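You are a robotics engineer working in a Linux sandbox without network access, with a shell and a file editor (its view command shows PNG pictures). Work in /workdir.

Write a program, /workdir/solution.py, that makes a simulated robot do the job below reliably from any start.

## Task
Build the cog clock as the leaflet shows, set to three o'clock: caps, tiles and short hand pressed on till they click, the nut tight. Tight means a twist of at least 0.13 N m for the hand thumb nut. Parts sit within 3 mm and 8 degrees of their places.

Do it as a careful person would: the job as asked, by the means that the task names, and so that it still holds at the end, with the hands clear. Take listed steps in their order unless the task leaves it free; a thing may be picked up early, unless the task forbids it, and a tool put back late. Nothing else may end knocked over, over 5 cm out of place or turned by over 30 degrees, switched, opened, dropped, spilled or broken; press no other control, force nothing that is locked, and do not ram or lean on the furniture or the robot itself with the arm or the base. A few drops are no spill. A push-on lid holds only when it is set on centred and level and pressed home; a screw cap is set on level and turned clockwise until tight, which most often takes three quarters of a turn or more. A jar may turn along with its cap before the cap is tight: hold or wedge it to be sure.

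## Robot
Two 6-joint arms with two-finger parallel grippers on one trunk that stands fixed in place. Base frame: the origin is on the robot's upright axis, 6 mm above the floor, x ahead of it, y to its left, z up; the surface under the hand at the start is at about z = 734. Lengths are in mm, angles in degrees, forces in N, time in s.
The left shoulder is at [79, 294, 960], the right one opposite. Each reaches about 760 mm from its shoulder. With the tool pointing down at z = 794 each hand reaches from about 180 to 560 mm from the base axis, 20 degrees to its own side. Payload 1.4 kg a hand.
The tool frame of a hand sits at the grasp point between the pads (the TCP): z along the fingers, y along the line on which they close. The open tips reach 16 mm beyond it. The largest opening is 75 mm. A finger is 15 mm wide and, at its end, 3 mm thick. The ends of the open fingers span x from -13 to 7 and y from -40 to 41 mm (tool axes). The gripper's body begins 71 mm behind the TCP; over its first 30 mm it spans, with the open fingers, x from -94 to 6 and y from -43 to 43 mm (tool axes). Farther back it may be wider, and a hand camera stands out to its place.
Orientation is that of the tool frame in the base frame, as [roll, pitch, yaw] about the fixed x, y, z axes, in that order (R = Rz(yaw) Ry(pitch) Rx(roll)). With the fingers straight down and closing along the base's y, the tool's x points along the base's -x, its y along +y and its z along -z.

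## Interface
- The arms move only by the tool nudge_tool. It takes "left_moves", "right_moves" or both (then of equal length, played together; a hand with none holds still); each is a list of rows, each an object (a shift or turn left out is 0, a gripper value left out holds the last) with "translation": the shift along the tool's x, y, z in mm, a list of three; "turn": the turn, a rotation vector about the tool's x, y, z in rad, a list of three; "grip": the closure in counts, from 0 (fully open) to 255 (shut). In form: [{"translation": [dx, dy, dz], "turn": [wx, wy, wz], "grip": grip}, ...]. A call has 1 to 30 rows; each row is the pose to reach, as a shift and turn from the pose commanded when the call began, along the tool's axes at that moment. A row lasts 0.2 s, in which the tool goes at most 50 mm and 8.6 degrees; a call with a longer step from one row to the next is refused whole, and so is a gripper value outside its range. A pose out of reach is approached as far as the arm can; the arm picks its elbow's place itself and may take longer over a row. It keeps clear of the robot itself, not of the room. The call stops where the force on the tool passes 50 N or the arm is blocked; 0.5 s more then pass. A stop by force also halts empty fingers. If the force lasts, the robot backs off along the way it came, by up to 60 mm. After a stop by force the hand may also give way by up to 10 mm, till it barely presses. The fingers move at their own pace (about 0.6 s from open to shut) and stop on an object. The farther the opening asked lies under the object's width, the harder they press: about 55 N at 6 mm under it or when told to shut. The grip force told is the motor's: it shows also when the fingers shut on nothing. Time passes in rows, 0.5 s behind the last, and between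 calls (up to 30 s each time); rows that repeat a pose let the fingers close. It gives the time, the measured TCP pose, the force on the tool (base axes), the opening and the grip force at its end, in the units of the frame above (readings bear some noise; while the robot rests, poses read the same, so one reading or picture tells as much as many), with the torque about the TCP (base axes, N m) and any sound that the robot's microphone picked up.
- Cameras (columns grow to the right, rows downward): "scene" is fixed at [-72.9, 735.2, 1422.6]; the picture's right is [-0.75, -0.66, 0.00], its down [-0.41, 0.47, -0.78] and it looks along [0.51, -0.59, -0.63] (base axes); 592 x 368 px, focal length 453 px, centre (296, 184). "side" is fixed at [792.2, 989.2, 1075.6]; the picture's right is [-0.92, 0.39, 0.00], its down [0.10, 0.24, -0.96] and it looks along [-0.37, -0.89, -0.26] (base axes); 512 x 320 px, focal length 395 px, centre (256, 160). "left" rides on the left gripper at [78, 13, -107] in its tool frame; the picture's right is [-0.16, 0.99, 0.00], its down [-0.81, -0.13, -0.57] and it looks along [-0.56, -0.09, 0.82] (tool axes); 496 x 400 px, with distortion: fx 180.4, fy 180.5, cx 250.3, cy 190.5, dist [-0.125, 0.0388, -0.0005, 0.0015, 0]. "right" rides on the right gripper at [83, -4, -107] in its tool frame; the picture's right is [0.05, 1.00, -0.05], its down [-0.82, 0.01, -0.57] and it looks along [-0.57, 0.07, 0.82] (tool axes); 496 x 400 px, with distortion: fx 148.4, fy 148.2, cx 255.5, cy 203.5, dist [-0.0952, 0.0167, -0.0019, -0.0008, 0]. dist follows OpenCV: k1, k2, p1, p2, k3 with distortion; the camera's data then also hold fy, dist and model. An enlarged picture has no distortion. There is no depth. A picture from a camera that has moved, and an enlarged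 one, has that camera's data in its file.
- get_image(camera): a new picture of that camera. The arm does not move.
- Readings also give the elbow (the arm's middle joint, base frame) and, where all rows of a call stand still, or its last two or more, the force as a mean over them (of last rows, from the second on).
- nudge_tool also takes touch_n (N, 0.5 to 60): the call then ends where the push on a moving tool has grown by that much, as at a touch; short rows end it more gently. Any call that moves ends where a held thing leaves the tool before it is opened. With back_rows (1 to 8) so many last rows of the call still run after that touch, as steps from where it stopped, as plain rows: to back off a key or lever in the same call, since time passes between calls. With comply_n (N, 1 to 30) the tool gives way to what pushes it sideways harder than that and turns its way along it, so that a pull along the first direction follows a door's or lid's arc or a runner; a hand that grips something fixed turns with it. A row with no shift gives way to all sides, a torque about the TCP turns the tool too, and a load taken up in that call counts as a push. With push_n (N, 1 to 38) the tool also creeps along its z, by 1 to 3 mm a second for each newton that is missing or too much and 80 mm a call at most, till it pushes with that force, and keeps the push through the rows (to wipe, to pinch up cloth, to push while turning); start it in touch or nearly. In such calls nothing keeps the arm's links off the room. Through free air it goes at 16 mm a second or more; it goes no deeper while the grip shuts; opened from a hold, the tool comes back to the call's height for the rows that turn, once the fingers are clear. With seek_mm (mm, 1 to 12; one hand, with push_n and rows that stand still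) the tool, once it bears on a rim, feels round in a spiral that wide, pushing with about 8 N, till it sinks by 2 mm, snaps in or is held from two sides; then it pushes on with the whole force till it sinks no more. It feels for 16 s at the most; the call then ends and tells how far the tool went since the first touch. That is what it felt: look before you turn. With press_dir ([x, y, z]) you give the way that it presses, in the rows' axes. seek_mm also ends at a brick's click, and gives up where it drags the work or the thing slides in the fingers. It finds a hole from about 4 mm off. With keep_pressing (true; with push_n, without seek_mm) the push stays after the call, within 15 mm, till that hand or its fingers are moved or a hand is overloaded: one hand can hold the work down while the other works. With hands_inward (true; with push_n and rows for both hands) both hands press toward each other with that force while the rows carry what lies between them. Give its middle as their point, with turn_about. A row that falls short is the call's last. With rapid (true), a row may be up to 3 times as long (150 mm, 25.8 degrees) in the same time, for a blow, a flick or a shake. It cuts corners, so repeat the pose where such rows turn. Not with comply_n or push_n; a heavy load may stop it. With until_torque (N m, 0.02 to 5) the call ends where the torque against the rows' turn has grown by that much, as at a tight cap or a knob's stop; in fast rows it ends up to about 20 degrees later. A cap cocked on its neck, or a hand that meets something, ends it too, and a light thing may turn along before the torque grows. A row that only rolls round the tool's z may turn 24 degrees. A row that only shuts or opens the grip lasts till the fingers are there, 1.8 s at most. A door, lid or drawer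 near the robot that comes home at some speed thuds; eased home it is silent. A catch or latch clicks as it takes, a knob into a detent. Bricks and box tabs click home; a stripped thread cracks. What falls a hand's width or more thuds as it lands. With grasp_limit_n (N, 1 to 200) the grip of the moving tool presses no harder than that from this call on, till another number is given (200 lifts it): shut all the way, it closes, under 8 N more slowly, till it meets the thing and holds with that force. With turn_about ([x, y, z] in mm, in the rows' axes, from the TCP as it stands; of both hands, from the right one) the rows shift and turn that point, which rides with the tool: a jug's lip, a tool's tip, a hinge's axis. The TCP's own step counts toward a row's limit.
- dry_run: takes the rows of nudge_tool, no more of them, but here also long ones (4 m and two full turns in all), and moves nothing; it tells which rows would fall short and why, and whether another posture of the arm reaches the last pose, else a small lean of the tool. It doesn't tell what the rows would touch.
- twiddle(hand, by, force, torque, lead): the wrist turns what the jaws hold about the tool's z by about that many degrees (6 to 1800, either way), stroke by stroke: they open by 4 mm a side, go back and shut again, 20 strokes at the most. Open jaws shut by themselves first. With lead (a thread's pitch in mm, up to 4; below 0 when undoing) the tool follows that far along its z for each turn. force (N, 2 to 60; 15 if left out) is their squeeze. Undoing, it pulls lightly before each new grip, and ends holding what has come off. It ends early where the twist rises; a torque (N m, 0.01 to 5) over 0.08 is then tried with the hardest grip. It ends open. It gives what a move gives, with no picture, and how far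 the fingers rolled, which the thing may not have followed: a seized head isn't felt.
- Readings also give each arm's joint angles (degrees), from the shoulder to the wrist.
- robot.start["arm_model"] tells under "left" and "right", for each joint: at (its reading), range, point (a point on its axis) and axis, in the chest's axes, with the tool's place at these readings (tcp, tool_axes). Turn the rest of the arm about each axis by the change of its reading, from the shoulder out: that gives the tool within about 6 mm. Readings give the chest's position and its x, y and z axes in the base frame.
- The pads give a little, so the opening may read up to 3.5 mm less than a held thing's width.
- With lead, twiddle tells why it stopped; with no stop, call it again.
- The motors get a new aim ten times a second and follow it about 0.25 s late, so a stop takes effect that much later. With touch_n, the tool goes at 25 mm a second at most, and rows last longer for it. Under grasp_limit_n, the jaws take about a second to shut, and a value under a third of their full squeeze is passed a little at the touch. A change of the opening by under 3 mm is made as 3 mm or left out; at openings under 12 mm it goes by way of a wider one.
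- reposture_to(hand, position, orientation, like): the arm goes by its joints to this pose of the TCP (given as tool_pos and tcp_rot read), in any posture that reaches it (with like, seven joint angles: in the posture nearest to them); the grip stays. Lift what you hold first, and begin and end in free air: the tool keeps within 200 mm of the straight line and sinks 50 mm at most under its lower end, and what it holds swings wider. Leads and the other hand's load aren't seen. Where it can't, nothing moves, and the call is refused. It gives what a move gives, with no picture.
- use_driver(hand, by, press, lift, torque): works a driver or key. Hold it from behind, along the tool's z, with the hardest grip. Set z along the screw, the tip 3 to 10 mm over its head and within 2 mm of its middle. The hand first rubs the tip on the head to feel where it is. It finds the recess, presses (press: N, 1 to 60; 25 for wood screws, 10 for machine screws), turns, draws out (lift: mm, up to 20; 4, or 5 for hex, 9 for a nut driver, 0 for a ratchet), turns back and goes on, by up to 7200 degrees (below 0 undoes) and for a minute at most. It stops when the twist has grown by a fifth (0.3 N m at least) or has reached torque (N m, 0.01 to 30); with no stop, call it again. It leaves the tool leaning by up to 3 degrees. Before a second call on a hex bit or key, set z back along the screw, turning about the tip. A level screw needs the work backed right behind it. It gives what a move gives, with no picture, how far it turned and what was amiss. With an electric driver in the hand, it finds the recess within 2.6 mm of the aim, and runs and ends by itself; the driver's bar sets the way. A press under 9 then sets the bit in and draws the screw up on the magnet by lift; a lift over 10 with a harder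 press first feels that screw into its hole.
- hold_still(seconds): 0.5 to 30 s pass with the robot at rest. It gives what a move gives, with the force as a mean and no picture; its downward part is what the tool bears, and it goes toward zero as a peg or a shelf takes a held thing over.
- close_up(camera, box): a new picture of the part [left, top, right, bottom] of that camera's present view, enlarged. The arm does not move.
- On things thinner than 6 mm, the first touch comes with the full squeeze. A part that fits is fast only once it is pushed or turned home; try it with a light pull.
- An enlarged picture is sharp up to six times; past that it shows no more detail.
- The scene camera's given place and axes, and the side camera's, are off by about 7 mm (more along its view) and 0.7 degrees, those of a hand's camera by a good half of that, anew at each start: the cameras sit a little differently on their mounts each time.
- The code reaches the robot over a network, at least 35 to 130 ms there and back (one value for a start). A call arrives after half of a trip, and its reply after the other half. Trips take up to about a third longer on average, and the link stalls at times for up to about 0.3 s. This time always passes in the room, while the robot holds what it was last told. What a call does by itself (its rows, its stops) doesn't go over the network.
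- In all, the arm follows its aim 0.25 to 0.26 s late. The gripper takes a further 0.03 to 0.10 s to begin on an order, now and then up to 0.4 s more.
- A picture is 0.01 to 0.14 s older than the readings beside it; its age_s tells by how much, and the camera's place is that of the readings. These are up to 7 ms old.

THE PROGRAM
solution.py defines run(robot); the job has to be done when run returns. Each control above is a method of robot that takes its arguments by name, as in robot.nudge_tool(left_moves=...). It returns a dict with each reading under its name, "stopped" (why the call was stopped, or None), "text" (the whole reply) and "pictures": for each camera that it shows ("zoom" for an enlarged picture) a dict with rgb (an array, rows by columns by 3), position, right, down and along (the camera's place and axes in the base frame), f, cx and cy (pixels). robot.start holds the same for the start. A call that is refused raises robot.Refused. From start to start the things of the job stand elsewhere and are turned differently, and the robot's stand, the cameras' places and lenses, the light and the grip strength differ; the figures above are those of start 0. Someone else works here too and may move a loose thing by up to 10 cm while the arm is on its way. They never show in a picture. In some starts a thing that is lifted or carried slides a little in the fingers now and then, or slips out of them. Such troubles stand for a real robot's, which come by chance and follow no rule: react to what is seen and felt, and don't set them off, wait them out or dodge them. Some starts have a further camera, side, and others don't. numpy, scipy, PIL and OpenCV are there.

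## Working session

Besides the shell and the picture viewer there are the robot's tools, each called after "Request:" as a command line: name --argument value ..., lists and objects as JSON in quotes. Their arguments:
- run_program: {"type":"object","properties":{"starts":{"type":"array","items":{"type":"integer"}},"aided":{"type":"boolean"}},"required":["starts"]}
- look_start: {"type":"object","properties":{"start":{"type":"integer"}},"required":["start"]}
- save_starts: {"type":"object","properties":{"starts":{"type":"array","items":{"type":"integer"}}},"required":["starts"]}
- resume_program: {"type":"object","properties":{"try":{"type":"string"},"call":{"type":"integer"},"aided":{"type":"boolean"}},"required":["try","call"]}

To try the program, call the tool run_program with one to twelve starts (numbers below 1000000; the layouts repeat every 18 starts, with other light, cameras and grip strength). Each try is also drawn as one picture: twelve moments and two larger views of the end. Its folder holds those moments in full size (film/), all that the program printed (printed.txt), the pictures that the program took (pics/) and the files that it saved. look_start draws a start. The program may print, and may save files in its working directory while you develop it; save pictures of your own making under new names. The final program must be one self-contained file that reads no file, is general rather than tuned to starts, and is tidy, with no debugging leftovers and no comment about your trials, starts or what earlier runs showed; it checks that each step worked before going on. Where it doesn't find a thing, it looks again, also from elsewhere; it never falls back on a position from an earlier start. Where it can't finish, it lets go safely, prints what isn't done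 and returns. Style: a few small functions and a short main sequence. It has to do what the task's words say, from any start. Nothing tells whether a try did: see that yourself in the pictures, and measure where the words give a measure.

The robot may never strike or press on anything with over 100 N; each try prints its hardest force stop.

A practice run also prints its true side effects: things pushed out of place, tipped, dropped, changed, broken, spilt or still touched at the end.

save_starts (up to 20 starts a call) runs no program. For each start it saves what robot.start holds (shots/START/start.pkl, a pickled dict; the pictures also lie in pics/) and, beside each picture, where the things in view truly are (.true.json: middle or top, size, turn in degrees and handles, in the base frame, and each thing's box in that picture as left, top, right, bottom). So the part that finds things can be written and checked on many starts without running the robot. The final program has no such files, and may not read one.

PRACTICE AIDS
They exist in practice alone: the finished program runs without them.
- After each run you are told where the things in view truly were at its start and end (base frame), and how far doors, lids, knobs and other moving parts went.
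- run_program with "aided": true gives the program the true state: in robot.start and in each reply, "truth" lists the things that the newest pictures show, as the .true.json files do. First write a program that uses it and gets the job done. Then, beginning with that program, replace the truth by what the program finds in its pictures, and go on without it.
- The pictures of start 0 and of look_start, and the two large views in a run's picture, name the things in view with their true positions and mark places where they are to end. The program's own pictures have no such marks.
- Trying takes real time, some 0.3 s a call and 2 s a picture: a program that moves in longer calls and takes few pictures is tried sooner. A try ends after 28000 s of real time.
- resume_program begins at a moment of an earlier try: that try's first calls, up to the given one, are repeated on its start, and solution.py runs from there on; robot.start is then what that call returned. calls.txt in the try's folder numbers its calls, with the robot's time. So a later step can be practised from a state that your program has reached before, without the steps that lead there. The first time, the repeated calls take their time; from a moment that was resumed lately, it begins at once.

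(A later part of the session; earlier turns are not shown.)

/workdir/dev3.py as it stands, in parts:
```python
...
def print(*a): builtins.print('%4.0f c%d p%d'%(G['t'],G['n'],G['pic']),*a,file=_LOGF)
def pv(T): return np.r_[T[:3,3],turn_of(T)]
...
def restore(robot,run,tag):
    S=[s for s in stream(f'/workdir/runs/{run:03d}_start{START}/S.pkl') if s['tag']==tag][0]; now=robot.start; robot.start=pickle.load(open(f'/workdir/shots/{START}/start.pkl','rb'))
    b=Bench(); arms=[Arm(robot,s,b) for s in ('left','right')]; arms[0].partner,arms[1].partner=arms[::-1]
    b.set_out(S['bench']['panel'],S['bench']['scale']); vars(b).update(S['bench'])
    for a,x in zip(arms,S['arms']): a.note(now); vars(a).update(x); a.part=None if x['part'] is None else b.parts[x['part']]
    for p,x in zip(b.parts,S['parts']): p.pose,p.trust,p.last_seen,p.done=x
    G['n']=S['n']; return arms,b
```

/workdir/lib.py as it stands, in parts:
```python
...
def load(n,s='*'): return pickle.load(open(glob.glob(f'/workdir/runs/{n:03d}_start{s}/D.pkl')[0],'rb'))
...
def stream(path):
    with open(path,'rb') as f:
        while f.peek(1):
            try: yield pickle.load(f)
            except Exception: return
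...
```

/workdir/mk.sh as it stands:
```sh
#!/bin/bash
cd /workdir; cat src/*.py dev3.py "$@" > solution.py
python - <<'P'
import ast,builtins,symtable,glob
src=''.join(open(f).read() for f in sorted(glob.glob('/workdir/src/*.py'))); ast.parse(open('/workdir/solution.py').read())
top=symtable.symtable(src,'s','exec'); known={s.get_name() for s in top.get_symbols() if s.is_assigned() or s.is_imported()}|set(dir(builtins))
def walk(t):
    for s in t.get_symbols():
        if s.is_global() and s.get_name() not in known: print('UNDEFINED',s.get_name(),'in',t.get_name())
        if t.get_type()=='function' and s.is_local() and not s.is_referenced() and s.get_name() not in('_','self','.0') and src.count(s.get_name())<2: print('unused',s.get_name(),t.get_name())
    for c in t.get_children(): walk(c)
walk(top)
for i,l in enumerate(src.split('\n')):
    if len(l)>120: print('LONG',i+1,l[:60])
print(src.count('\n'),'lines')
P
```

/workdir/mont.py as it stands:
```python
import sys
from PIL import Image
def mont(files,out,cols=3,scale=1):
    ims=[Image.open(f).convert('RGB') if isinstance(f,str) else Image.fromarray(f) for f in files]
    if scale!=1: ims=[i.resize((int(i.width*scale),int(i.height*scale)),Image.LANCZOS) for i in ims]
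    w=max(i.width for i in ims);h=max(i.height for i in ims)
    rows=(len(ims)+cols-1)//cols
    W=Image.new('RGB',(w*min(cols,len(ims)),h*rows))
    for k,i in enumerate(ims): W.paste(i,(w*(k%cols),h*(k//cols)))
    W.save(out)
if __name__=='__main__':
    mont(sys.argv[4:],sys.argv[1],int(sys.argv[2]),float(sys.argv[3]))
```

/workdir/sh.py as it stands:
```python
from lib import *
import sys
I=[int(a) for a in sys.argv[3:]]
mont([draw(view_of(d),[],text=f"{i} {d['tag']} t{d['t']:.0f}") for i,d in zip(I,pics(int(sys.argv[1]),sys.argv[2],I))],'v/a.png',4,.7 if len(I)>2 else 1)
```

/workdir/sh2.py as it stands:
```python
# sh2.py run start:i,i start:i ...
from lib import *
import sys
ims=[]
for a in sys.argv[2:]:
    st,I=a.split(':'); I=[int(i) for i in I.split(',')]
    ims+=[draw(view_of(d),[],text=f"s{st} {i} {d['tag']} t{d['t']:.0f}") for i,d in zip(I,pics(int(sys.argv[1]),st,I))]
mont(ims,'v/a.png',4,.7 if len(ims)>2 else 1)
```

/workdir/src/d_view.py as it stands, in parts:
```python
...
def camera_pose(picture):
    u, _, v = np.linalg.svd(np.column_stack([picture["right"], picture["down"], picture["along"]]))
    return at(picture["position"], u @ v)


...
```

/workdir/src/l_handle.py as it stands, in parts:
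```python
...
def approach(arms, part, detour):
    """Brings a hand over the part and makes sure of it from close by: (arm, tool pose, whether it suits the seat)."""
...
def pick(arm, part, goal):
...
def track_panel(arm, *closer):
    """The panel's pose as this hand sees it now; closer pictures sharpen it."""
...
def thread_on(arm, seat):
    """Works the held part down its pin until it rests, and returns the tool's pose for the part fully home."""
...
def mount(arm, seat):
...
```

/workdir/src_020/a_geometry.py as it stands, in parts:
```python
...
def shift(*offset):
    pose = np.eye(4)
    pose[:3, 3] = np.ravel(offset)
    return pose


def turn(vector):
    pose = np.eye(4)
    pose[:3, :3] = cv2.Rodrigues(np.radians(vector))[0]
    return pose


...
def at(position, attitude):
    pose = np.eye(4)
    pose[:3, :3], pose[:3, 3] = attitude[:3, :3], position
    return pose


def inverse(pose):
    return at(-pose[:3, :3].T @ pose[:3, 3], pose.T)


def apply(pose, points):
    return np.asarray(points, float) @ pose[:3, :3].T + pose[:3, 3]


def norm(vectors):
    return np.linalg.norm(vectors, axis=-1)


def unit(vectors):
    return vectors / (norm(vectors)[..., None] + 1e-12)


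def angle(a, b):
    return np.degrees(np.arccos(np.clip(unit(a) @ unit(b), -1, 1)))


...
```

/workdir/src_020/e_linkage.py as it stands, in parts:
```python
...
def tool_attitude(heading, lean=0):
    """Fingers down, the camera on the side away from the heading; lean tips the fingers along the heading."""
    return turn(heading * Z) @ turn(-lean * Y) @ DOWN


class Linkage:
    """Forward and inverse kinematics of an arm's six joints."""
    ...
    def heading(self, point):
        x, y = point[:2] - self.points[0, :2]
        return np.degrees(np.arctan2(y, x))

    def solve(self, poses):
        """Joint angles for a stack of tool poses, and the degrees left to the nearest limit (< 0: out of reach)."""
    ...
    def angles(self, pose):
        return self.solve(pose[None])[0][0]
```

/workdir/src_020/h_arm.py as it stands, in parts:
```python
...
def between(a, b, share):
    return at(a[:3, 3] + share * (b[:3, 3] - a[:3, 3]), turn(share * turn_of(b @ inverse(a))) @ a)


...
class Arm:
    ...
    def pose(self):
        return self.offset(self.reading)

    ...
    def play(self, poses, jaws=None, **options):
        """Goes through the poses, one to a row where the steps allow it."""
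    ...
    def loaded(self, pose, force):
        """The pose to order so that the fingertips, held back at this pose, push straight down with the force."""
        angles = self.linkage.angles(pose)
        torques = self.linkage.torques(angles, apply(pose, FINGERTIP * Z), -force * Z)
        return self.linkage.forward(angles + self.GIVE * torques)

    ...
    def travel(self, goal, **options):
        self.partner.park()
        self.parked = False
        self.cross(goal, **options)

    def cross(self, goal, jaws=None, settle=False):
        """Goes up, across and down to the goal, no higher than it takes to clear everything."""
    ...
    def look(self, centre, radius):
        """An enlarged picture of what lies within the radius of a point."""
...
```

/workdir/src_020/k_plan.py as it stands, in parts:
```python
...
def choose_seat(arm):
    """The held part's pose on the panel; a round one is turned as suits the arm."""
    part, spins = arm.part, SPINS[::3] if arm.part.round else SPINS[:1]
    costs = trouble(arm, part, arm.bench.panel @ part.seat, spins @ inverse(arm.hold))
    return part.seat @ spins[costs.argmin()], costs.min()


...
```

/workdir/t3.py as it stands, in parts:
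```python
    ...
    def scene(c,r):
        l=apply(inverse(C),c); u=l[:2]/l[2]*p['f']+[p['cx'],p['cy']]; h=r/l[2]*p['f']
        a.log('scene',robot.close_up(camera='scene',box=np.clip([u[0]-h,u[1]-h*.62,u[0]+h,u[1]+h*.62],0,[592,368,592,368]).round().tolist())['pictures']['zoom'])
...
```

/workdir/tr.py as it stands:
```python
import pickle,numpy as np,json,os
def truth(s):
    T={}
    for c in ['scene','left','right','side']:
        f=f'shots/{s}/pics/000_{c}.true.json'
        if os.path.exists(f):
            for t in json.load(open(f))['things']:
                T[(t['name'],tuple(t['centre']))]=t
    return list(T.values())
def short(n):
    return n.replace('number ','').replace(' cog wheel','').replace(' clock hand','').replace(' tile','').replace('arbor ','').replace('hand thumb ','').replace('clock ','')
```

```bash
cd /workdir && for s in 8 10 11 14 2; do echo "== $s"; sed -n '/PART nut/,$p' runs/023_start$s/log.txt | grep -E "stroke|panel|confirm|Trying" | cut -d' ' -f4- | sed 's/  */ /g; s/\. / /g; s/\.\]/]/; s/stroke //' | cut -c1-120; done
```

```text
== 8
p288 confirm 0.48 [0.5 0.7 3.8] tilt 0 
p290 [11 8 9 11] [-0.9 0.9 0.1]
p291 [ 7 6 6 10] [-0.4 0.2 0.2]
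p292 [ 7 6 9 10] [-0.9 0.1 0.5]
p293 [ 8 11 15 12] [-1 0.3 0.3]
p294 [11 7 11 17] [-2.4 -0.7 0.5]
p295 [10 12 12 16] [-3.7 -1.2 0.5]
p296 [24 10 12 8 11 18 21] [-4.7 -0.9 0.3]
p297 [14 13 17 19 14 15 17] [-5.8 -1.3 0.3]
p298 [ 8 8 15 15] [-7.5 -2.6 0.3]
p299 [35 28 14 35 44] [-7.9 -2.8 0.4]
p300 panel 0.19 [0.9 3.4 0.7]
p301 confirm 0.36 [ 0 -0.1 1.7] tilt 0 
p301 TIGHT 48 base 12 sd 7.9 2 4 6 -3 -3 4 4 24 17 2 23 33 panel [-7 0.6 1.1]
p301 END real 1663 s, in calls 1348, cpu 151 rss 191 panel moved [-6.7 2.5 0.8]
== 10
p261 confirm 0.42 [ 0.2 -0.5 3 ] tilt 0 
p263 [10 6 5 8] [-1 -2 0.3]
p264 [ 7 13 10 6] [-1.2 -0.8 0.6]
p265 panel 0.21 [-3.9 -1.5 9.9]
p265 [3 6 5 7] [-5.1 -2.3 10.5]
p266 panel 0.20 [-0.5 0.4 0.2]
p266 [6 9 8 7] [-5.7 -2 10.8]
p267 panel 0.21 [ -3.4 -4 -13.8]
p267 [10 8 5 5] [-8.3 -6.5 -3 ]
p268 panel 0.20 [ 0.3 -1.2 -0.4]
p268 [1 9 6 6] [-8 -7.8 -3.4]
p269 panel 0.20 [-1.4 1.9 -0.1]
p269 [ 4 8 35 32] [-9.3 -5.8 -3.5]
p270 panel 0.17 [0 0 0]
p270 Trying again: the panel is not to be made out.
p271 panel 0.16 [0 0 0]
p271 Trying again: the panel is not to be made out.
p272 panel 0.18 [0 0 0]
p272 Trying again: the panel is not to be made out.
p272 END real 1551 s, in calls 1265, cpu 126 rss 190 panel moved [-12.6 -3.9 -4.2]
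== 11
p242 panel 0.46 [ 0.2 -5.6 -0.2]
p250 confirm 0.45 [0.4 0.6 4.5] tilt 0 
p252 [10 8 6 7] [ 0.4 0.2 -0 ]
p253 [12 12 17 18] [1.6 1.6 0.7]
p254 [ 8 10 9 6] [-1.8 -0.2 -0.2]
p255 [12 8 9 12] [-1.6 2.1 -0.1]
p256 [ 9 10 9 8] [-2.9 -0.6 0.6]
p257 [16 39 86] [-2.6 0.3 1 ]
p258 panel 0.19 [-0.2 0.4 1 ]
p259 confirm 0.38 [0.7 0.6 3.5] tilt 1 
p259 Trying again: the nut binds before it is down.
p260 panel 0.16 [0 0 0]
p260 Trying again: the panel is not to be made out.
p261 panel 0.15 [0 0 0]
p261 Trying again: the panel is not to be made out.
p261 END real 1394 s, in calls 1120, cpu 118 rss 191 panel moved [-5.3 -5.8 2 ]
== 14
p286 confirm 0.46 [0.2 0.1 5 ] tilt 0 
p288 [7 6 5 7] [-1.5 3.3 0 ]
p289 [ 9 9 11 14] [-1.2 2.3 0.2]
p290 [5 5 4 9] [-2.2 2 0.1]
p291 [77] [-1.6 1.7 -0 ]
p293 confirm 0.43 [-0 0.8 4 ] tilt 0 
p293 Trying again: the nut binds before it is down.
p295 [6 7 8 7] [-2.8 4.4 -3.2]
p296 [ 8 3 7 11] [-2.4 3.1 -3.1]
p297 [11 13 9 16] [-2.6 3.1 -3.1]
p298 [ 9 7 11 10] [-2.8 2.8 -3.1]
p299 [72] [-2.9 2.4 -3 ]
p300 panel 0.40 [ 1.3 -1 -4.2]
p301 confirm 0.44 [0.4 0.2 2.7] tilt 0 
p301 Trying again: the nut binds before it is down.
 [12 8 4 10] [-2.6 3.9 -7.1]
 [10 4 11 11] [-2.1 1.8 -7.1]
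 [10 4 11 15] [-2.7 1.3 -6.9]
 [ 9 6 9 11] [-2.9 0.6 -7.1]
 [ 8 9 13 17] [-2.9 0.5 -7.2]
 [18 16 18 22] [-3.3 1.2 -7.5]
 [4 1 6 7 3 8 9] [-3.7 0.7 -7.3]
 [74] [-4.3 0.3 -7.7]
 panel 0.43 [ -0.7 0.8 -13.4]
 confirm 0.44 [-0.1 0.2 1.5] tilt 0 
TIGHT 33 base 9 sd 12.0 8 7 9 13 -5 -9 -3 -2 -6 -1 0 65 panel [ -5 1.2 -21.1]
END real 1796 s, in calls 1474, cpu 150 rss 190 panel moved [ -3.5 0.6 -21.3]
== 2
p252 confirm 0.43 [-0.1 0.1 4 ] tilt 0 
p254 [9 9 9] [ 0.8 -0.6 0 ]
p255 [15 16 15] [ 1.3 -0.3 0.6]
p256 [15 22 23] [ 0.7 -0.3 0.6]
p257 [13 17 23] [-0.1 -1 0.1]
p258 [11 11 21] [-0.4 -2.2 -0.5]
p259 [12 10 12] [-0.8 -3.6 -0.6]
p260 [37 52] [-0.8 -4.1 -0.3]
p261 panel 0.38 [-1.5 -3.1 -5.3]
p262 confirm 0.46 [-0.3 -0.1 3 ] tilt 0 
p262 Trying again: the nut binds before it is down.
p264 [14 13 9] [-0.3 -6.6 -5.6]
p265 [11 8 13] [-0.2 -7.3 -5.2]
p266 [ 7 13 12] [-0.7 -8.3 -5.2]
p267 [13 10 17] [-0.2 -9 -4.9]
p268 [10 8 13] [ -0.3 -10.2 -5 ]
p269 [ 9 10 17] [ -1.3 -11.4 -4.9]
p270 [10 13 11] [ -1.9 -12.7 -5 ]
p271 [10 11 15] [ -2.2 -12.8 -4.9]
p272 [10 7 3] [ -2.2 -15.1 -4.8]
p273 [ 8 7 14] [ -2.9 -15.1 -4.9]
p274 [19 21 20 20 16 17] [ -2.9 -15.2 -4.5]
p275 [ 9 12 11] [ -3.3 -17.7 -4.7]
p276 [29 45] [ -3.4 -17.3 -4.8]
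p278 confirm 0.44 [-0.1 -0.1 1 ] tilt 1 
p278 TIGHT 42 base 12 sd 6.8 2 7 9 8 9 5 5 -2 0 0 18 33 panel [ -4.3 -18.1 -6.6]
p278 END real 1737 s, in calls 1446, cpu 123 rss 191 panel moved [ -4.5 -17.8 -6.3]
```

```bash
cd /workdir && python sh2.py 23 10:263,264,265,267 8:299,300 14:291,292 11:257,258 2:260,261
```

```text
(no output)
```

View /workdir/v/a.png

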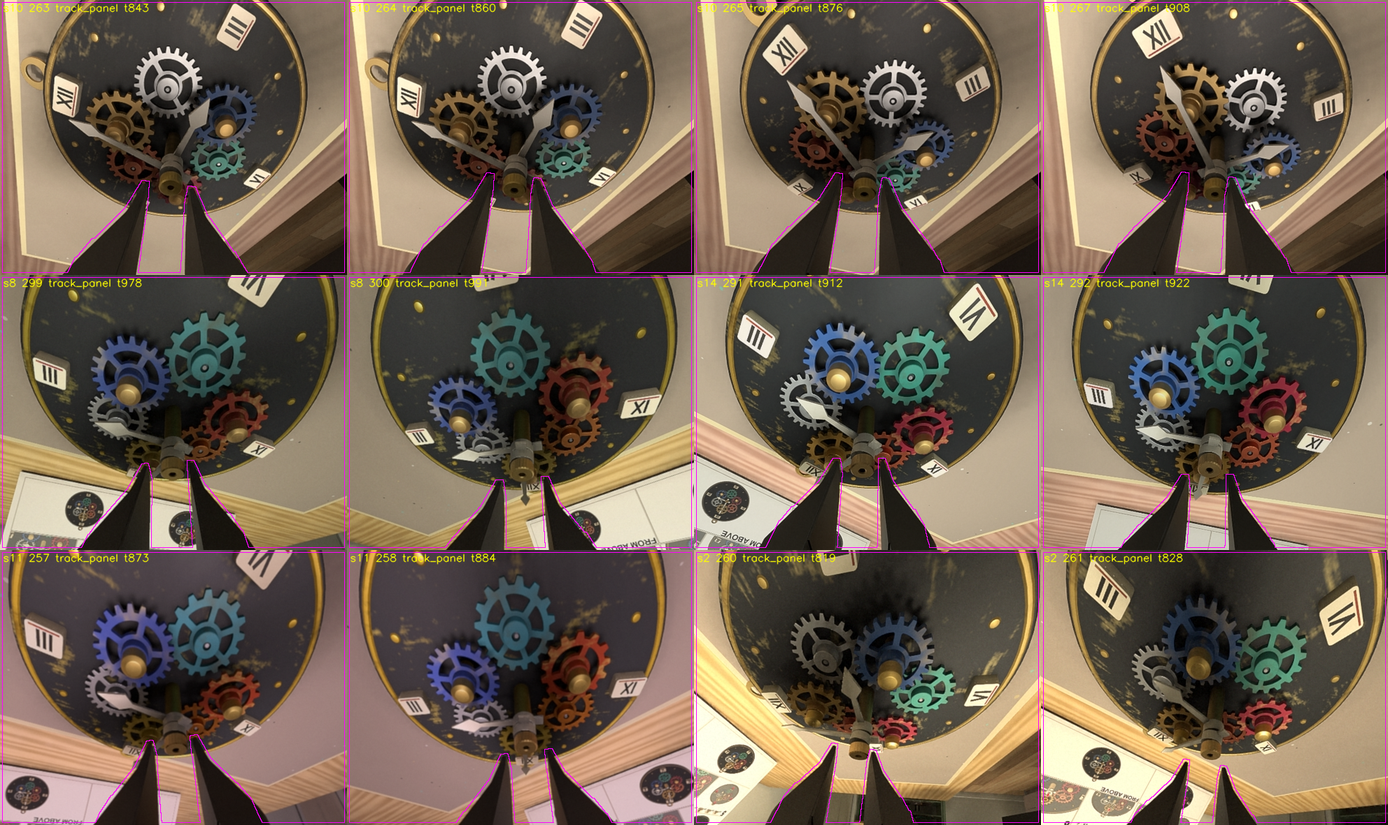

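```bash
cd /workdir && sed -n '/PART tile XII/,$p' runs/023_start15/log.txt | grep -v creep | cut -c6-140 | sed 's/  */ /g' | head -48; echo; sed -n '/PART cap at 8/,/PART cap at 12/p' runs/023_start10/log.txt | cut -c6-120 | sed 's/  */ /g' | head -34
```

```text
c382 p187 PART tile XII
c382 p187 plan left lean 35/35 j4 76 direct cost 2.3
c385 p188 id tile XII [403. -56.] z+1.4 tilt 0 ( tile XII 0.51 tile XII 0.51 )
c392 p189 held 0.46 vis 1.0 open 27.4 [-0.4 0.1 -0.2 0.2 -0.4 0.2]
c392 p189 seatcost 1.9 j4 52
c395 p191 seat 0.43 0.42 [-1.2 -2.4 12.8 -0.2 -0.2 0.9] F [ 1.2 -1. 1. ]
c397 p192 held vis 0.0 open 27.4 [0. 0. 0. 0. 0. 0.]
c398 p193 seat 0.00 0.38 [0.3 0.2 1.7 0.1 0. 0.4] F [-9.2 4.6 2.2]
c404 p193 press [14, 20, 23, 35, 45] NO CLICK
c408 p195 confirm 0.00 [0. 0. 0.] tilt 0 yaw 0.4
c411 p197 confirm 0.66 [-0. -0.5 1.5] tilt 0 yaw -0.5
c422 p198 press [14, 14, 14, 24, 34, 46] NO CLICK
c424 p199 panel 0.34 [ 1.8 -18.1 -0.9]
c425 p200 confirm 0.61 [0.3 0.3 0.6] tilt 0 yaw 22.0
c425 p200 Trying again: the tile XII does not sit squarely on its pin.
c425 p200 search tile XII [600.2 66.6 782.7]
c428 p202 id tile XII [600. 67.] z+30.0 tilt 0 ( tile XII 0.66 nut 0.17 )
c428 p202 plan left lean 35/35 j4 47 direct cost 2.8
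c430 p203 id tile XII [599. 67.] z+28.1 tilt 0 ( tile XII 0.44 tile XII 0.44 )
c437 p204 held 0.48 vis 0.9 open 27.4 [-1. 0.1 -0.6 -0.1 0.4 -0.1]
c437 p204 seatcost 2.0 j4 62
c440 p206 seat 0.47 0.40 [ 2.6 -1.9 12.6 0. -0.1 0.5] F [-5. 2.5 2.6]
c442 p207 held vis 0.1 open 27.4 [0. 0. 0. 0. 0. 0.]
c443 p208 seat 0.00 0.38 [-0.4 1. 5. 0.3 -0. 0.3] F [-7.6 3.3 7.9]
c445 p209 held vis 0.0 open 27.4 [0. 0. 0. 0. 0. 0.]
c446 p210 seat 0.00 0.35 [ 1.5 4.6 5.7 1.1 -0.3 0.3] F [-6.7 2.9 6.4]
c448 p211 held vis 0.0 open 27.4 [0. 0. 0. 0. 0. 0.]
c449 p212 seat 0.00 0.39 [-0.1 -0.7 0.9 0.4 -0.4 0.3] F [ 2.7 -1.7 5.5]
c455 p212 press [14, 19, 24, 35, 47] NO CLICK
c459 p214 confirm 0.00 [0. 0. 0.] tilt 0 yaw 0.9
c462 p216 confirm 0.65 [-0.2 -0.3 1.6] tilt 0 yaw 0.1
c476 p217 press [13, 14, 14, 27, 38, 42] NO CLICK
c478 p218 panel 0.35 [ -0.7 -14.3 -2.3]
c479 p219 confirm 0.08 [ 2. -2.8 -5.1] tilt 1 yaw 17.5
c482 p221 confirm 0.10 [-3.8 3.8 5.7] tilt 1 yaw -10.2
c482 p221 Trying again: the tile XII does not sit squarely on its pin.
c482 p221 search tile XII [593.6 69.7 787.8]
c485 p223 id tile XII [588. 67.] z+28.4 tilt 0 ( tile XII 0.64 nut 0.38 )
c485 p223 plan left lean 30/30 j4 56 STAGED cost 5.6
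c487 p224 id tile XII [589. 67.] z+27.3 tilt 0 ( tile XII 0.55 tile XII 0.55 )
c492 p225 held 0.57 vis 1.0 open 16.3 [ 0.2 -0. 0.1 0. -0.2 0.5]
c492 p225 seatcost inf j4 14
c496 p225 set down tile XII [527.4 351.1 753.9]
c496 p225 plan left lean 30/30 j4 95 direct cost 1.4
c498 p226 id tile XII [529. 350.] z-0.7 tilt 1 ( tile XII 0.44 tile XII 0.44 )
c505 p227 held 0.59 vis 1.0 open 27.4 [-0.2 0.1 -0. -0.2 0.3 -0.5]
c505 p227 seatcost 1.3 j4 56
c508 p229 seat 0.54 0.39 [ 1.3 -1.2 14. -0.1 0.2 0.2] F [-0.5 -1.1 2.2]

c278 p153 PART cap at 8
c278 p153 plan left lean 15/15 j4 49 direct cost 11.7
c282 p154 id cap at 8 [ 229. -209.] z-5.5 tilt 1 ( cap at 8 0.53 cap at 8 0.52 )
c286 p154 creep [ 1.3 -0.5 5.9] 3 [-0. -0.2 4.6] F [-0.2 -2.9 17.5]
c288 p154 held vis 1.0 open 0.0 [0. 0. 0. 0. 0. 0.]
c288 p154 Trying again: the cap at 8 is not in the fingers.
c288 p154 search cap at 8 [ 229.5 -209.2 767.5]
c292 p156 id cap at 8 [ 235. -204.] z-16.4 tilt 0 ( cap at 8 0.61 nut 0.31 )
c292 p156 plan right lean 10/10 j4 151 direct cost 21.0
c294 p157 id cap at 8 [ 233. -203.] z-13.1 tilt 0 ( cap at 8 0.61 cap at 8 0.61 )
c297 p157 ! nudge_tool stopped in row 1 (right hand): the force on the tool passed its limit at 56 N (the readin
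c298 p157 creep [-5.5 -6.1 3.4] 3 [-3.7 -5.4 4.2] F [-2. 0.6 28.8]
c300 p157 held vis 1.0 open 0.0 [0. 0. 0. 0. 0. 0.]
c300 p157 Trying again: the cap at 8 is not in the fingers.
c300 p157 search cap at 8 [ 234.2 -202. 767.3]
c305 p159 id cap at 8 [ 235. -205.] z-16.2 tilt 0 ( cap at 8 0.62 nut 0.29 )
c305 p159 plan right lean 15/15 j4 152 direct cost 20.8
c307 p160 id cap at 8 [ 233. -203.] z-14.0 tilt 0 ( cap at 8 0.53 cap at 8 0.53 )
c309 p160 ! nudge_tool stopped in row 1 (right hand): the force on the tool passed its limit at 57 N (the readin
c311 p160 creep [-5.3 -6. 4.3] 3 [-5.9 -5.2 4.7] F [-4.1 -2.7 39.3]
c313 p160 held vis 1.0 open 0.0 [0. 0. 0. 0. 0. 0.]
c313 p160 Trying again: the cap at 8 is not in the fingers.
c313 p160 search cap at 8 [ 234.5 -200.4 766.9]
c318 p162 id cap at 8 [ 235. -205.] z-16.3 tilt 0 ( cap at 8 0.62 nut 0.30 )
c318 p162 plan left lean 30/30 j4 57 direct cost 21.4
c321 p163 no [ 235. -205. 752.] ( cap at 8 0.29 cap at 8 0.29 )
c321 p163 search cap at 8 [ 234.9 -204.5 751.7]
c325 p165 id cap at 8 [ 235. -204.] z-16.5 tilt 0 ( cap at 8 0.63 nut 0.30 )
c325 p165 plan left lean 30/30 j4 56 direct cost 22.3
c328 p166 no [ 235. -204. 751.] ( cap at 8 0.30 cap at 8 0.29 )
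c328 p166 search cap at 8 [ 235.2 -204.1 751.5]
c332 p168 id cap at 8 [ 236. -204.] z-17.1 tilt 0 ( cap at 8 0.63 nut 0.27 )
c332 p168 plan left lean 30/30 j4 57 direct cost 24.1
c335 p169 no [ 236. -204. 751.] ( cap at 8 0.30 cap at 8 0.29 )
```

```bash
cd /workdir && python sh2.py 23 15:191,193,198,200 10:154,155,157,163; sed -n '/PART cap at 8/,/PART cap at 12/p' runs/023_start10/log.txt | cut -c6-120 | sed 's/  */ /g' | tail -14; grep -h "surveyed" runs/023_start10/log.txt; grep -h " press " runs/023_start15/log.txt | cut -c15-70 | tr -d '\n'; for s in 2 8 14 11; do echo; sed -n '/PART tile XII/,/PART short/p' runs/023_start$s/log.txt | grep -E "plan|seat |press|confirm|panel" | cut -c15-120 | sed 's/  */ /g'; done
```

```text
c341 p169 search cap at 8 [ 242.9 -212. 754.6]
c345 p171 id cap at 8 [ 234. -209.] z-14.2 tilt 0 ( cap at 8 0.65 nut 0.29 )
c345 p171 plan right lean 20/20 j4 124 direct cost 14.2
c347 p172 id cap at 8 [ 231. -209.] z-13.7 tilt 1 ( cap at 8 0.65 cap at 8 0.65 )
c351 p172 creep [-3.3 1.6 3.4] 3 [-1.9 0.9 2.6] F [ 1.8 3.5 14.4]
c354 p173 held 0.55 vis 1.0 open 13.9 [-1.4 0.2 -0.8 0.1 0.1 0.1]
c354 p173 seatcost 3.0 j4 57
c357 p175 panel 0.54 [-0.8 4.3 0.7]
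c357 p175 seat 0.62 0.54 [ 4. 4. 12.7 -0. -0.1 0.7] F [ 0. -0.6 2. ]
c360 p177 seat 0.62 0.54 [-0.4 0.2 0.3 0.2 0.2 0.4] F [3.2 8.3 2.6]
c363 p177 ! nudge_tool heard: snap
c364 p177 press [12, 16, 23] clicked
c368 p179 confirm 0.62 [-0.9 0.2 -1.4] tilt 0 
c368 p179 PART cap at 12
 164 c113 p76 surveyed [-357. -160.  357.  145.] missing []
   press [13, 21] clicked   press [17, 26] clicked   press [15, 24] clicked   press [14, 22] clicked   press [14, 23] clicked   press [13, 23] clicked   press [14, 20, 23, 35, 45] NO CLICK   press [14, 14, 14, 24, 34, 46] NO CLICK   press [14, 19, 24, 35, 47] NO CLICK   press [13, 14, 14, 27, 38, 42] NO CLICK   press [15, 20, 24, 32, 43] NO CLICK   press [14, 13, 13, 26, 37, 42] NO CLICK
 plan right lean 10/9 j4 114 STAGED cost 0.4
 plan right lean 45/45 j4 70 direct cost 4.1
 seat 0.00 0.39 [ 1.9 -4.5 13.6 -0.4 -0.4 -0.4] F [-7.9 -4.6 1. ]
 seat 0.00 0.36 [-2.7 4.2 6.2 1.3 0.6 -0.3] F [2.5 1.7 3.1]
 seat 0.00 0.35 [ 0.2 -1.7 2. 0.1 0.2 -0.2] F [-6.5 -4.9 1.9]
 press [16, 26] clicked
 panel 0.22 [0.4 2. 0. ]
 confirm 0.00 [0. 0. 0.] tilt 2 yaw -0.5
 confirm 0.63 [ 0.1 -0.1 0.1] tilt 0 yaw -0.5

 plan right lean 10/10 j4 108 STAGED cost 0.1
 plan left lean 35/35 j4 81 direct cost 2.1
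 panel 0.19 [-2.5 -5. 0.3]
 seat 0.45 0.19 [ 3.3 4.2 13.2 -1.3 0.1 -1.1] F [-8.7 3.8 0.6]
 seat 0.00 0.29 [ 0.2 -0.6 1.1 0.6 -0.2 -0.5] F [ 0.3 -1. 3.6]
 press [14] clicked
 confirm 0.00 [0. 0. 0.] tilt 0 yaw -0.6
 confirm 0.69 [-0.1 -0.3 0.4] tilt 0 yaw -0.5

 plan right lean 10/10 j4 105 STAGED cost 0.1
 plan left lean 30/30 j4 96 direct cost 1.3
 seat 0.53 0.42 [ 2.9 -4.3 11.6 -1.1 -0.2 -1.1] F [ 1.9 -0.3 2.4]
 seat 0.00 0.43 [ 1.3 1.3 5.1 0.4 0.3 -0.2] F [-1.9 1. 4.3]
 press [] clicked
 confirm 0.00 [0. 0. 0.] tilt 1 yaw -0.5
 confirm 0.68 [-0.1 -0.4 0.7] tilt 0 yaw -0.4

 plan right lean 10/10 j4 83 STAGED cost 0.3
 plan left lean 30/30 j4 91 direct cost 1.4
 seat 0.50 0.33 [ 3.5 -0.5 8.2 -1.3 0.3 -1. ] F [0.4 0.2 0.7]
 seat 0.00 0.35 [-0.4 0.3 2.1 0.4 0.3 -0.3] F [ 3.4 -1.3 0.5]
 press [14, 22] clicked
 confirm 0.30 [0.6 0.1 0.4] tilt 0 yaw -0.4
```

View /workdir/v/a.png

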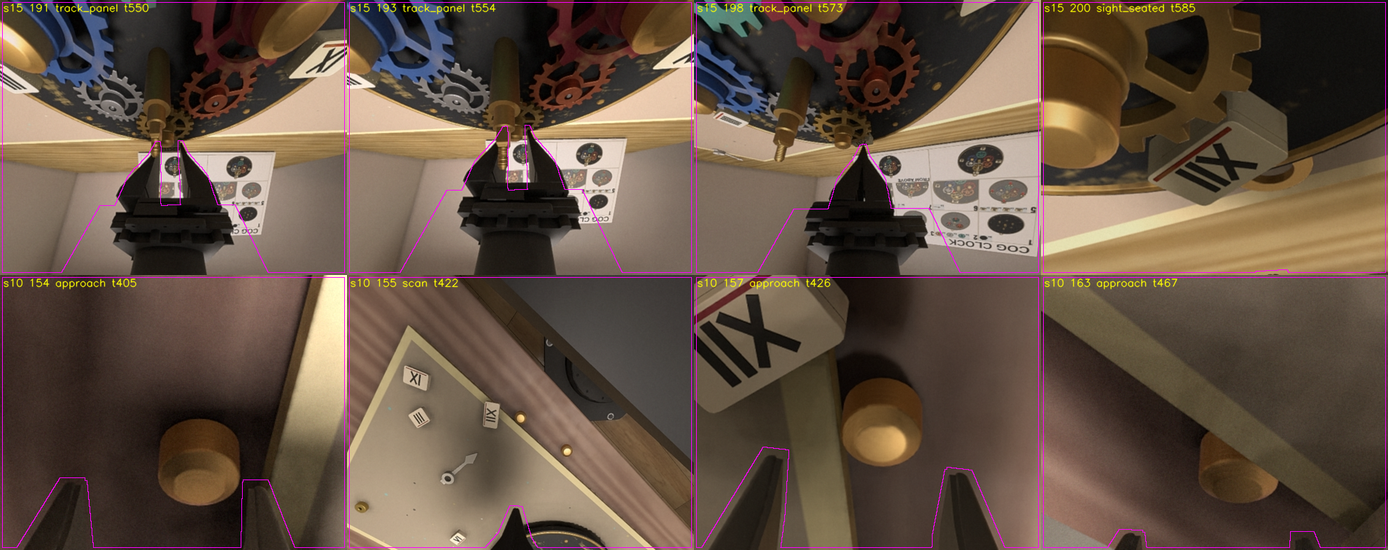

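```bash
cd /workdir
cat >> dev3.py <<'E'
def peek(robot,cam,centre,radius,name):
    c=robot.start['pictures'].get(cam)
    if c is None: return
    l=apply(inverse(camera_pose(c)),centre); u=l[:2]/l[2]*c['f']+[c['cx'],c['cy']]; r=radius/l[2]*c['f']*np.array([1,.7])
    cv2.imwrite(name,robot.close_up(camera=cam,box=np.r_[u-r,u+r].round().tolist())['pictures']['zoom']['rgb'][...,::-1])
E
cat > t21.py <<'E'
def main(robot):
    arms,b=restore(robot,23,'tile XII'); part=b.parts[12]
    arm,goal,direct=approach(arms,part,4); pick(arm,part,goal); seat,_=choose_seat(arm)
    home=thread_on(arm,seat); other=arm.partner; c=apply(b.panel@seat,10*Z)
    P=shift(c)@tool_attitude(other.linkage.heading(c)+25,35)@shift(-other.mount[:3,3]-230*unit(np.array([-.3,-.25,1])))
    other.cross(P,jaws=75); other.look(c,45); p0=b.panel
    for force in (12,22,29,33,36,39):
        if arm.clicked or arm.reply['stopped'] or norm(arm.force)>40: break
        g=arm.loaded(home if force<29 else arm.pose,force); arm.play([between(arm.aim,g,s) for s in(.35,.7,1)])
        pan=track_panel(arm); other.look(c,45)
        print(force,'F',arm.force,'err',pv(inverse(pan@seat)@arm.pose@arm.hold),'q',arm.linkage.angles(arm.pose)-arm.linkage.angles(home),'open',arm.opening)
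    arm.play([between(arm.aim,home,s) for s in(.35,.7,1)]); pan=track_panel(arm); other.look(c,45)
    print('after',pv(inverse(pan@seat)@arm.pose@arm.hold),'panel',pv(inverse(p0)@b.panel))
E
./mk.sh t21.py
```

```text
1567 lines
```

Request:
resume_program --try "023_start15" --call 382

```text
start 15: the program ran to its end; ended at 562 s after 18 calls; force stops 0; side effects: cogs twelve is still touched; picture: runs/024_start15/film.png
truly, at the start (base frame, mm): copper cog wheel middle [355.0, 182.0, 754.0], turned 15.0 degrees; silver cog wheel middle [595.0, 427.0, 756.0], turned -59.0 degrees; teal cog wheel middle [530.0, 249.0, 756.0], turned -71.0 degrees; gold cog wheel middle [628.0, 326.0, 756.0], turned -127.0 degrees; red cog wheel middle [391.0, 403.0, 756.0], turned 114.0 degrees; blue cog wheel middle [474.0, 388.0, 756.0], turned 14.0 degrees; long clock hand middle [586.0, -322.0, 754.0], turned -44.0 degrees; arbor cap middle [345.0, 62.0, 745.0], turned 84.0 degrees; number twelve tile middle [396.0, -58.0, 755.0], turned -69.0 degrees; number three tile middle [374.0, -286.0, 755.0], turned -3.0 degrees; number six tile middle [373.0, -197.0, 755.0], turned -135.0 degrees; number nine tile middle [414.0, -277.0, 755.0], turned -96.0 degrees; short clock hand middle [455.0, -214.0, 755.0], turned 52.0 degrees; hand thumb nut middle [371.0, -140.0, 755.0], turned -10.0 degrees; clock panel middle [529.0, 66.0, 795.0], turned -91.0 degrees; clock board middle [514.0, 66.0, 745.0], turned -91.0 degrees
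truly, at the end (base frame, mm): copper cog wheel middle [542.0, 107.0, 784.0], turned 99.0 degrees; silver cog wheel middle [540.0, 26.0, 784.0], turned -92.0 degrees; teal cog wheel middle [471.0, 68.0, 784.0], turned -89.0 degrees; gold cog wheel middle [565.0, 66.0, 796.0], turned -156.0 degrees; red cog wheel middle [495.0, 108.0, 796.0], turned 65.0 degrees; blue cog wheel middle [493.0, 27.0, 796.0], turned -31.0 degrees; long clock hand middle [586.0, -322.0, 754.0], turned -44.0 degrees; arbor cap middle [495.0, 108.0, 807.0], turned -75.0 degrees; arbor cap middle [564.0, 66.0, 807.0], turned 60.0 degrees; arbor cap middle [493.0, 27.0, 807.0], turned 164.0 degrees; number twelve tile middle [610.0, 65.0, 783.0], turned -91.0 degrees; number three tile middle [515.0, -25.0, 782.0], turned -91.0 degrees; number six tile middle [425.0, 69.0, 782.0], turned -91.0 degrees; number nine tile middle [519.0, 159.0, 782.0], turned -91.0 degrees; short clock hand middle [455.0, -214.0, 755.0], turned 52.0 degrees; hand thumb nut middle [371.0, -140.0, 755.0], turned -10.0 degrees
```

```bash
cd /workdir && cut -c6- runs/024_start15/log.txt | sed 's/  */ /g' | cut -c1-150 | tail -14
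```

```text
c399 p7 seat 0.00 0.39 [ 0.2 0.7 1.1 -0. -0.1 0.1] F [-0.3 -0.5 6.4]
c400 p7 ! nudge_tool right hand out of reach, approached as far as the arm can: row 18 (row 18: the arm would meet the other arm; short by 22.0 mm and
c400 p7 Traceback (most recent call last):
e "solution.py", line 1674, in run
ry: (M.get('main') or _run)(Counting(robot))
 ~~~~~~~~~~~~~~~~~~~~~~~^^^^^^^^^^^^^^^^^
e "solution.py", line 1698, in main
ther.cross(P,jaws=75); other.look(c,45); p0=b.panel
~~~~~~~~~~^^^^^^^^^^^
e "solution.py", line 854, in cross
aise Setback(self.reply["stopped"])
path>.Setback: stopped in row 18 (left hand): the arm was blocked (arm near the other arm); the commanded pose is now the measured one

c400 p7 END real 54 s, in calls 51, cpu 4 rss 146 panel moved [-1.3 -0.5 0.1]
```

```bash
cd /workdir && cat > t21.py <<'E'
def main(robot):
    arms,b=restore(robot,23,'tile XII'); part=b.parts[12]
    arm,goal,direct=approach(arms,part,4); pick(arm,part,goal); seat,_=choose_seat(arm)
    home=thread_on(arm,seat); other=arm.partner; c=apply(b.panel@seat,10*Z)
    other.cross(at((560,-190,900),tool_attitude(0,25)@turn(-35*X)@turn(-60*Z)),jaws=75); other.look(c,60); p0=b.panel
    for force in (12,22,29,33,36,39):
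        if arm.clicked or arm.reply['stopped'] or norm(arm.force)>40: break
        g=arm.loaded(home if force<29 else arm.pose,force); arm.play([between(arm.aim,g,s) for s in(.35,.7,1)])
        pan=track_panel(arm); other.look(c,60)
        print(force,'F',arm.force,'err',pv(inverse(pan@seat)@arm.pose@arm.hold),'q',arm.linkage.angles(arm.pose)-arm.linkage.angles(home),'open',arm.opening)
    arm.play([between(arm.aim,home,s) for s in(.35,.7,1)]); pan=track_panel(arm); other.look(c,60)
    print('after',pv(inverse(pan@seat)@arm.pose@arm.hold),'panel',pv(inverse(p0)@b.panel))
E
python - <<'E'
from lib import *
S=pickle.load(open('shots/15/start.pkl','rb')); L=Linkage(S['arm_model']['right'],S['chest position'])
for sw in(-35,35):
  for ro in (-60,60):
    P=at((560,-190,900),tool_attitude(0,25)@turn(sw*X)@turn(ro*Z)); cam=apply(P,(83,-4,-107))
    print(sw,ro,L.solve(P[None]),cam,angle(np.array([610,65,790])-cam,P[:3,:3]@[-.57,.07,.82]))
E
```

```text
-35 -60 (array([[  5.78,  35.83,  80.83,  34.88,  57.6 , -53.79]]), array([53.12])) [ 506.39 -311.89  924.96] 7.993284060157372
-35 60 (array([[-2.01, 43.15, 77.15, 36.  , 54.18, 57.75]]), array([52.])) [ 465.27 -194.13  996.76] 41.31191630037719
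35 -60 (array([[ 26.64,  75.83,  13.76,  86.37, 131.91, -26.92]]), array([-9.66])) [ 470.58 -189.15 1001.77] 47.3806318095229
35 60 (array([[ 21.02,  49.88,  54.88,  66.26, 131.27,  85.64]]), array([21.74])) [499.15 -71.38 924.11] 98.1661990969888
```

```bash
cd /workdir && sed -i 's/at((560,-190,900)/at((600,-130,830)/' t21.py && ./mk.sh t21.py
```

```text
1567 lines
```

Request:
resume_program --try "023_start15" --call 382

```text
start 15: the program ran to its end; ended at 570 s after 27 calls; force stops 0; side effects: cogs twelve is still touched; picture: runs/025_start15/film.png
truly, at the start (base frame, mm): copper cog wheel middle [355.0, 182.0, 754.0], turned 15.0 degrees; silver cog wheel middle [595.0, 427.0, 756.0], turned -59.0 degrees; teal cog wheel middle [530.0, 249.0, 756.0], turned -71.0 degrees; gold cog wheel middle [628.0, 326.0, 756.0], turned -127.0 degrees; red cog wheel middle [391.0, 403.0, 756.0], turned 114.0 degrees; blue cog wheel middle [474.0, 388.0, 756.0], turned 14.0 degrees; long clock hand middle [586.0, -322.0, 754.0], turned -44.0 degrees; arbor cap middle [345.0, 62.0, 745.0], turned 84.0 degrees; number twelve tile middle [396.0, -58.0, 755.0], turned -69.0 degrees; number three tile middle [374.0, -286.0, 755.0], turned -3.0 degrees; number six tile middle [373.0, -197.0, 755.0], turned -135.0 degrees; number nine tile middle [414.0, -277.0, 755.0], turned -96.0 degrees; short clock hand middle [455.0, -214.0, 755.0], turned 52.0 degrees; hand thumb nut middle [371.0, -140.0, 755.0], turned -10.0 degrees; clock panel middle [529.0, 66.0, 795.0], turned -91.0 degrees; clock board middle [514.0, 66.0, 745.0], turned -91.0 degrees
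truly, at the end (base frame, mm): copper cog wheel middle [548.0, 107.0, 791.0], turned 99.0 degrees; silver cog wheel middle [545.0, 26.0, 791.0], turned -92.0 degrees; teal cog wheel middle [477.0, 67.0, 801.0], turned -89.0 degrees; gold cog wheel middle [571.0, 65.0, 799.0], turned -156.0 degrees; red cog wheel middle [503.0, 108.0, 810.0], turned 65.0 degrees; blue cog wheel middle [501.0, 27.0, 810.0], turned -31.0 degrees; long clock hand middle [586.0, -322.0, 754.0], turned -44.0 degrees; arbor cap middle [504.0, 108.0, 821.0], turned -75.0 degrees; arbor cap middle [573.0, 66.0, 810.0], turned 60.0 degrees; arbor cap middle [502.0, 26.0, 821.0], turned 164.0 degrees; number twelve tile middle [614.0, 65.0, 780.0], turned -91.0 degrees; number three tile middle [521.0, -26.0, 792.0], turned -91.0 degrees; number six tile middle [431.0, 69.0, 806.0], turned -91.0 degrees; number nine tile middle [525.0, 159.0, 792.0], turned -91.0 degrees; short clock hand middle [455.0, -214.0, 755.0], turned 52.0 degrees; hand thumb nut middle [371.0, -140.0, 755.0], turned -10.0 degrees
```

```bash
cd /workdir && cut -c6- runs/025_start15/log.txt | sed 's/  */ /g' | cut -c1-150 | grep -v '^ *[~e]' | tail -12; python sh.py 25 15 8 10 12 13
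```

```text
c401 p8 held vis 0.0 open 27.4 [0. 0. 0. 0. 0. 0.]
c402 p9 seat 0.00 0.39 [-0. 0.2 1. 1. -0.3 0.2] F [ 6.8 -3.7 2.7]
c407 p12 12 F [-8.2 2.9 13.2] err [0.2 0.5 1. 1.2 0. 0.1] q [ 0. 0.3 -0.1 -0.1 0. 0. ] open 27.4
c409 p13 panel 0.10 [0. 0. 0.]
c409 p13 Traceback (most recent call last):
ry: (M.get('main') or _run)(Counting(robot))
an=track_panel(arm); other.look(c,60)
ry: G['pan']=f(a,*v); return G['pan']
aise Setback("the panel is not to be made out")
path>.Setback: the panel is not to be made out

c409 p13 END real 78 s, in calls 74, cpu 5 rss 146 panel moved [-2.3 -1.2 -0. ]
```

View /workdir/v/a.png

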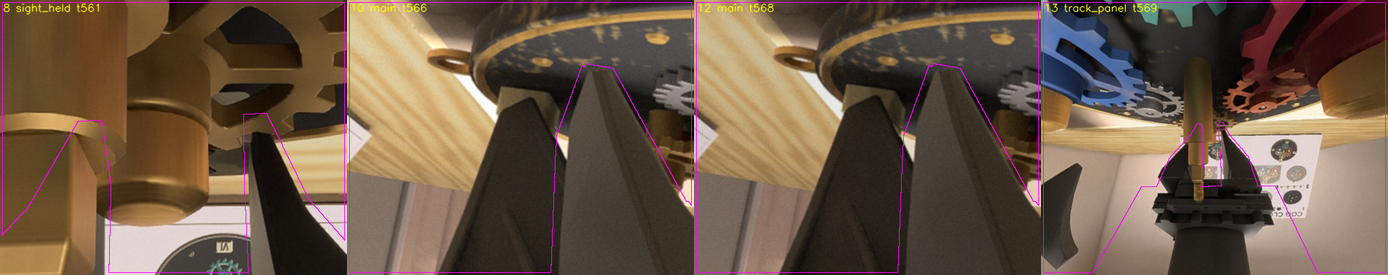

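```bash
cd /workdir && cat > t22.py <<'E'
def main(robot):
    arms,b=restore(robot,23,'tile XII'); c=apply(b.panel,-12*Z)
    peek(robot,'side',c,140,'side.png'); peek(robot,'scene',c,140,'scene.png')
    for arm,h,d in ((arms[0],-60,190),(arms[1],55,190),(arms[0],-15,170)):
        p=c-apply(turn(h*Z),(d-60,0,0))+50*Z
        try: arm.travel(at(p,tool_attitude(h,62)),jaws=75); arm.look(c,140)
        except Exception as e: print(e)
E
./mk.sh t22.py
```

```text
1567 lines
```

Request:
resume_program --try "023_start15" --call 382

```text
start 15: the program ran to its end; ended at 557 s after 11 calls; force stops 0; side effects: the hand isn't clear of cogs six; picture: runs/026_start15/film.png
truly, at the start (base frame, mm): copper cog wheel middle [355.0, 182.0, 754.0], turned 15.0 degrees; silver cog wheel middle [595.0, 427.0, 756.0], turned -59.0 degrees; teal cog wheel middle [530.0, 249.0, 756.0], turned -71.0 degrees; gold cog wheel middle [628.0, 326.0, 756.0], turned -127.0 degrees; red cog wheel middle [391.0, 403.0, 756.0], turned 114.0 degrees; blue cog wheel middle [474.0, 388.0, 756.0], turned 14.0 degrees; long clock hand middle [586.0, -322.0, 754.0], turned -44.0 degrees; arbor cap middle [345.0, 62.0, 745.0], turned 84.0 degrees; number twelve tile middle [396.0, -58.0, 755.0], turned -69.0 degrees; number three tile middle [374.0, -286.0, 755.0], turned -3.0 degrees; number six tile middle [373.0, -197.0, 755.0], turned -135.0 degrees; number nine tile middle [414.0, -277.0, 755.0], turned -96.0 degrees; short clock hand middle [455.0, -214.0, 755.0], turned 52.0 degrees; hand thumb nut middle [371.0, -140.0, 755.0], turned -10.0 degrees; clock panel middle [529.0, 66.0, 795.0], turned -91.0 degrees; clock board middle [514.0, 66.0, 745.0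], turned -91.0 degrees
truly, at the end (base frame, mm): copper cog wheel middle [542.0, 107.0, 784.0], turned 99.0 degrees; silver cog wheel middle [540.0, 26.0, 784.0], turned -92.0 degrees; teal cog wheel middle [470.0, 68.0, 784.0], turned -89.0 degrees; gold cog wheel middle [564.0, 65.0, 796.0], turned -156.0 degrees; red cog wheel middle [495.0, 108.0, 796.0], turned 65.0 degrees; blue cog wheel middle [493.0, 27.0, 796.0], turned -31.0 degrees; long clock hand middle [586.0, -322.0, 754.0], turned -44.0 degrees; arbor cap middle [495.0, 108.0, 807.0], turned -75.0 degrees; arbor cap middle [564.0, 66.0, 807.0], turned 60.0 degrees; arbor cap middle [493.0, 27.0, 807.0], turned 164.0 degrees; number twelve tile middle [396.0, -58.0, 755.0], turned -69.0 degrees; number three tile middle [515.0, -25.0, 782.0], turned -91.0 degrees; number six tile middle [425.0, 69.0, 782.0], turned -91.0 degrees; number nine tile middle [519.0, 159.0, 782.0], turned -91.0 degrees; short clock hand middle [455.0, -214.0, 755.0], turned 52.0 degrees; hand thumb nut middle [371.0, -140.0, 755.0], turned -10.0 degrees
```

```bash
cd /workdir && cat runs/026_start15/log.txt | cut -c1-200; python - <<'E'
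from lib import *
import os
ims=[cv2.imread(f)[...,::-1] for f in ('runs/026_start15/side.png','runs/026_start15/scene.png') if os.path.exists(f)]
for d in stream('runs/026_start15/D.pkl'): ims.append(np.ascontiguousarray(d['rgb'][::-1,::-1])); print(apply(inverse(d['panel']),d['pose'][:3,3]))
mont([(255*(i/255)**.6).astype(np.uint8) for i in ims],'v/a.png',3,1)
E
```

```text
 557 c393 p2 END real 17 s, in calls 17, cpu 1 rss 140 panel moved [-0.4 -3.2  0. ]
[-227.41 -124.68   19.73]
[ 213.57 -141.88   10.15]
[ -68.99 -228.24   19.41]
```

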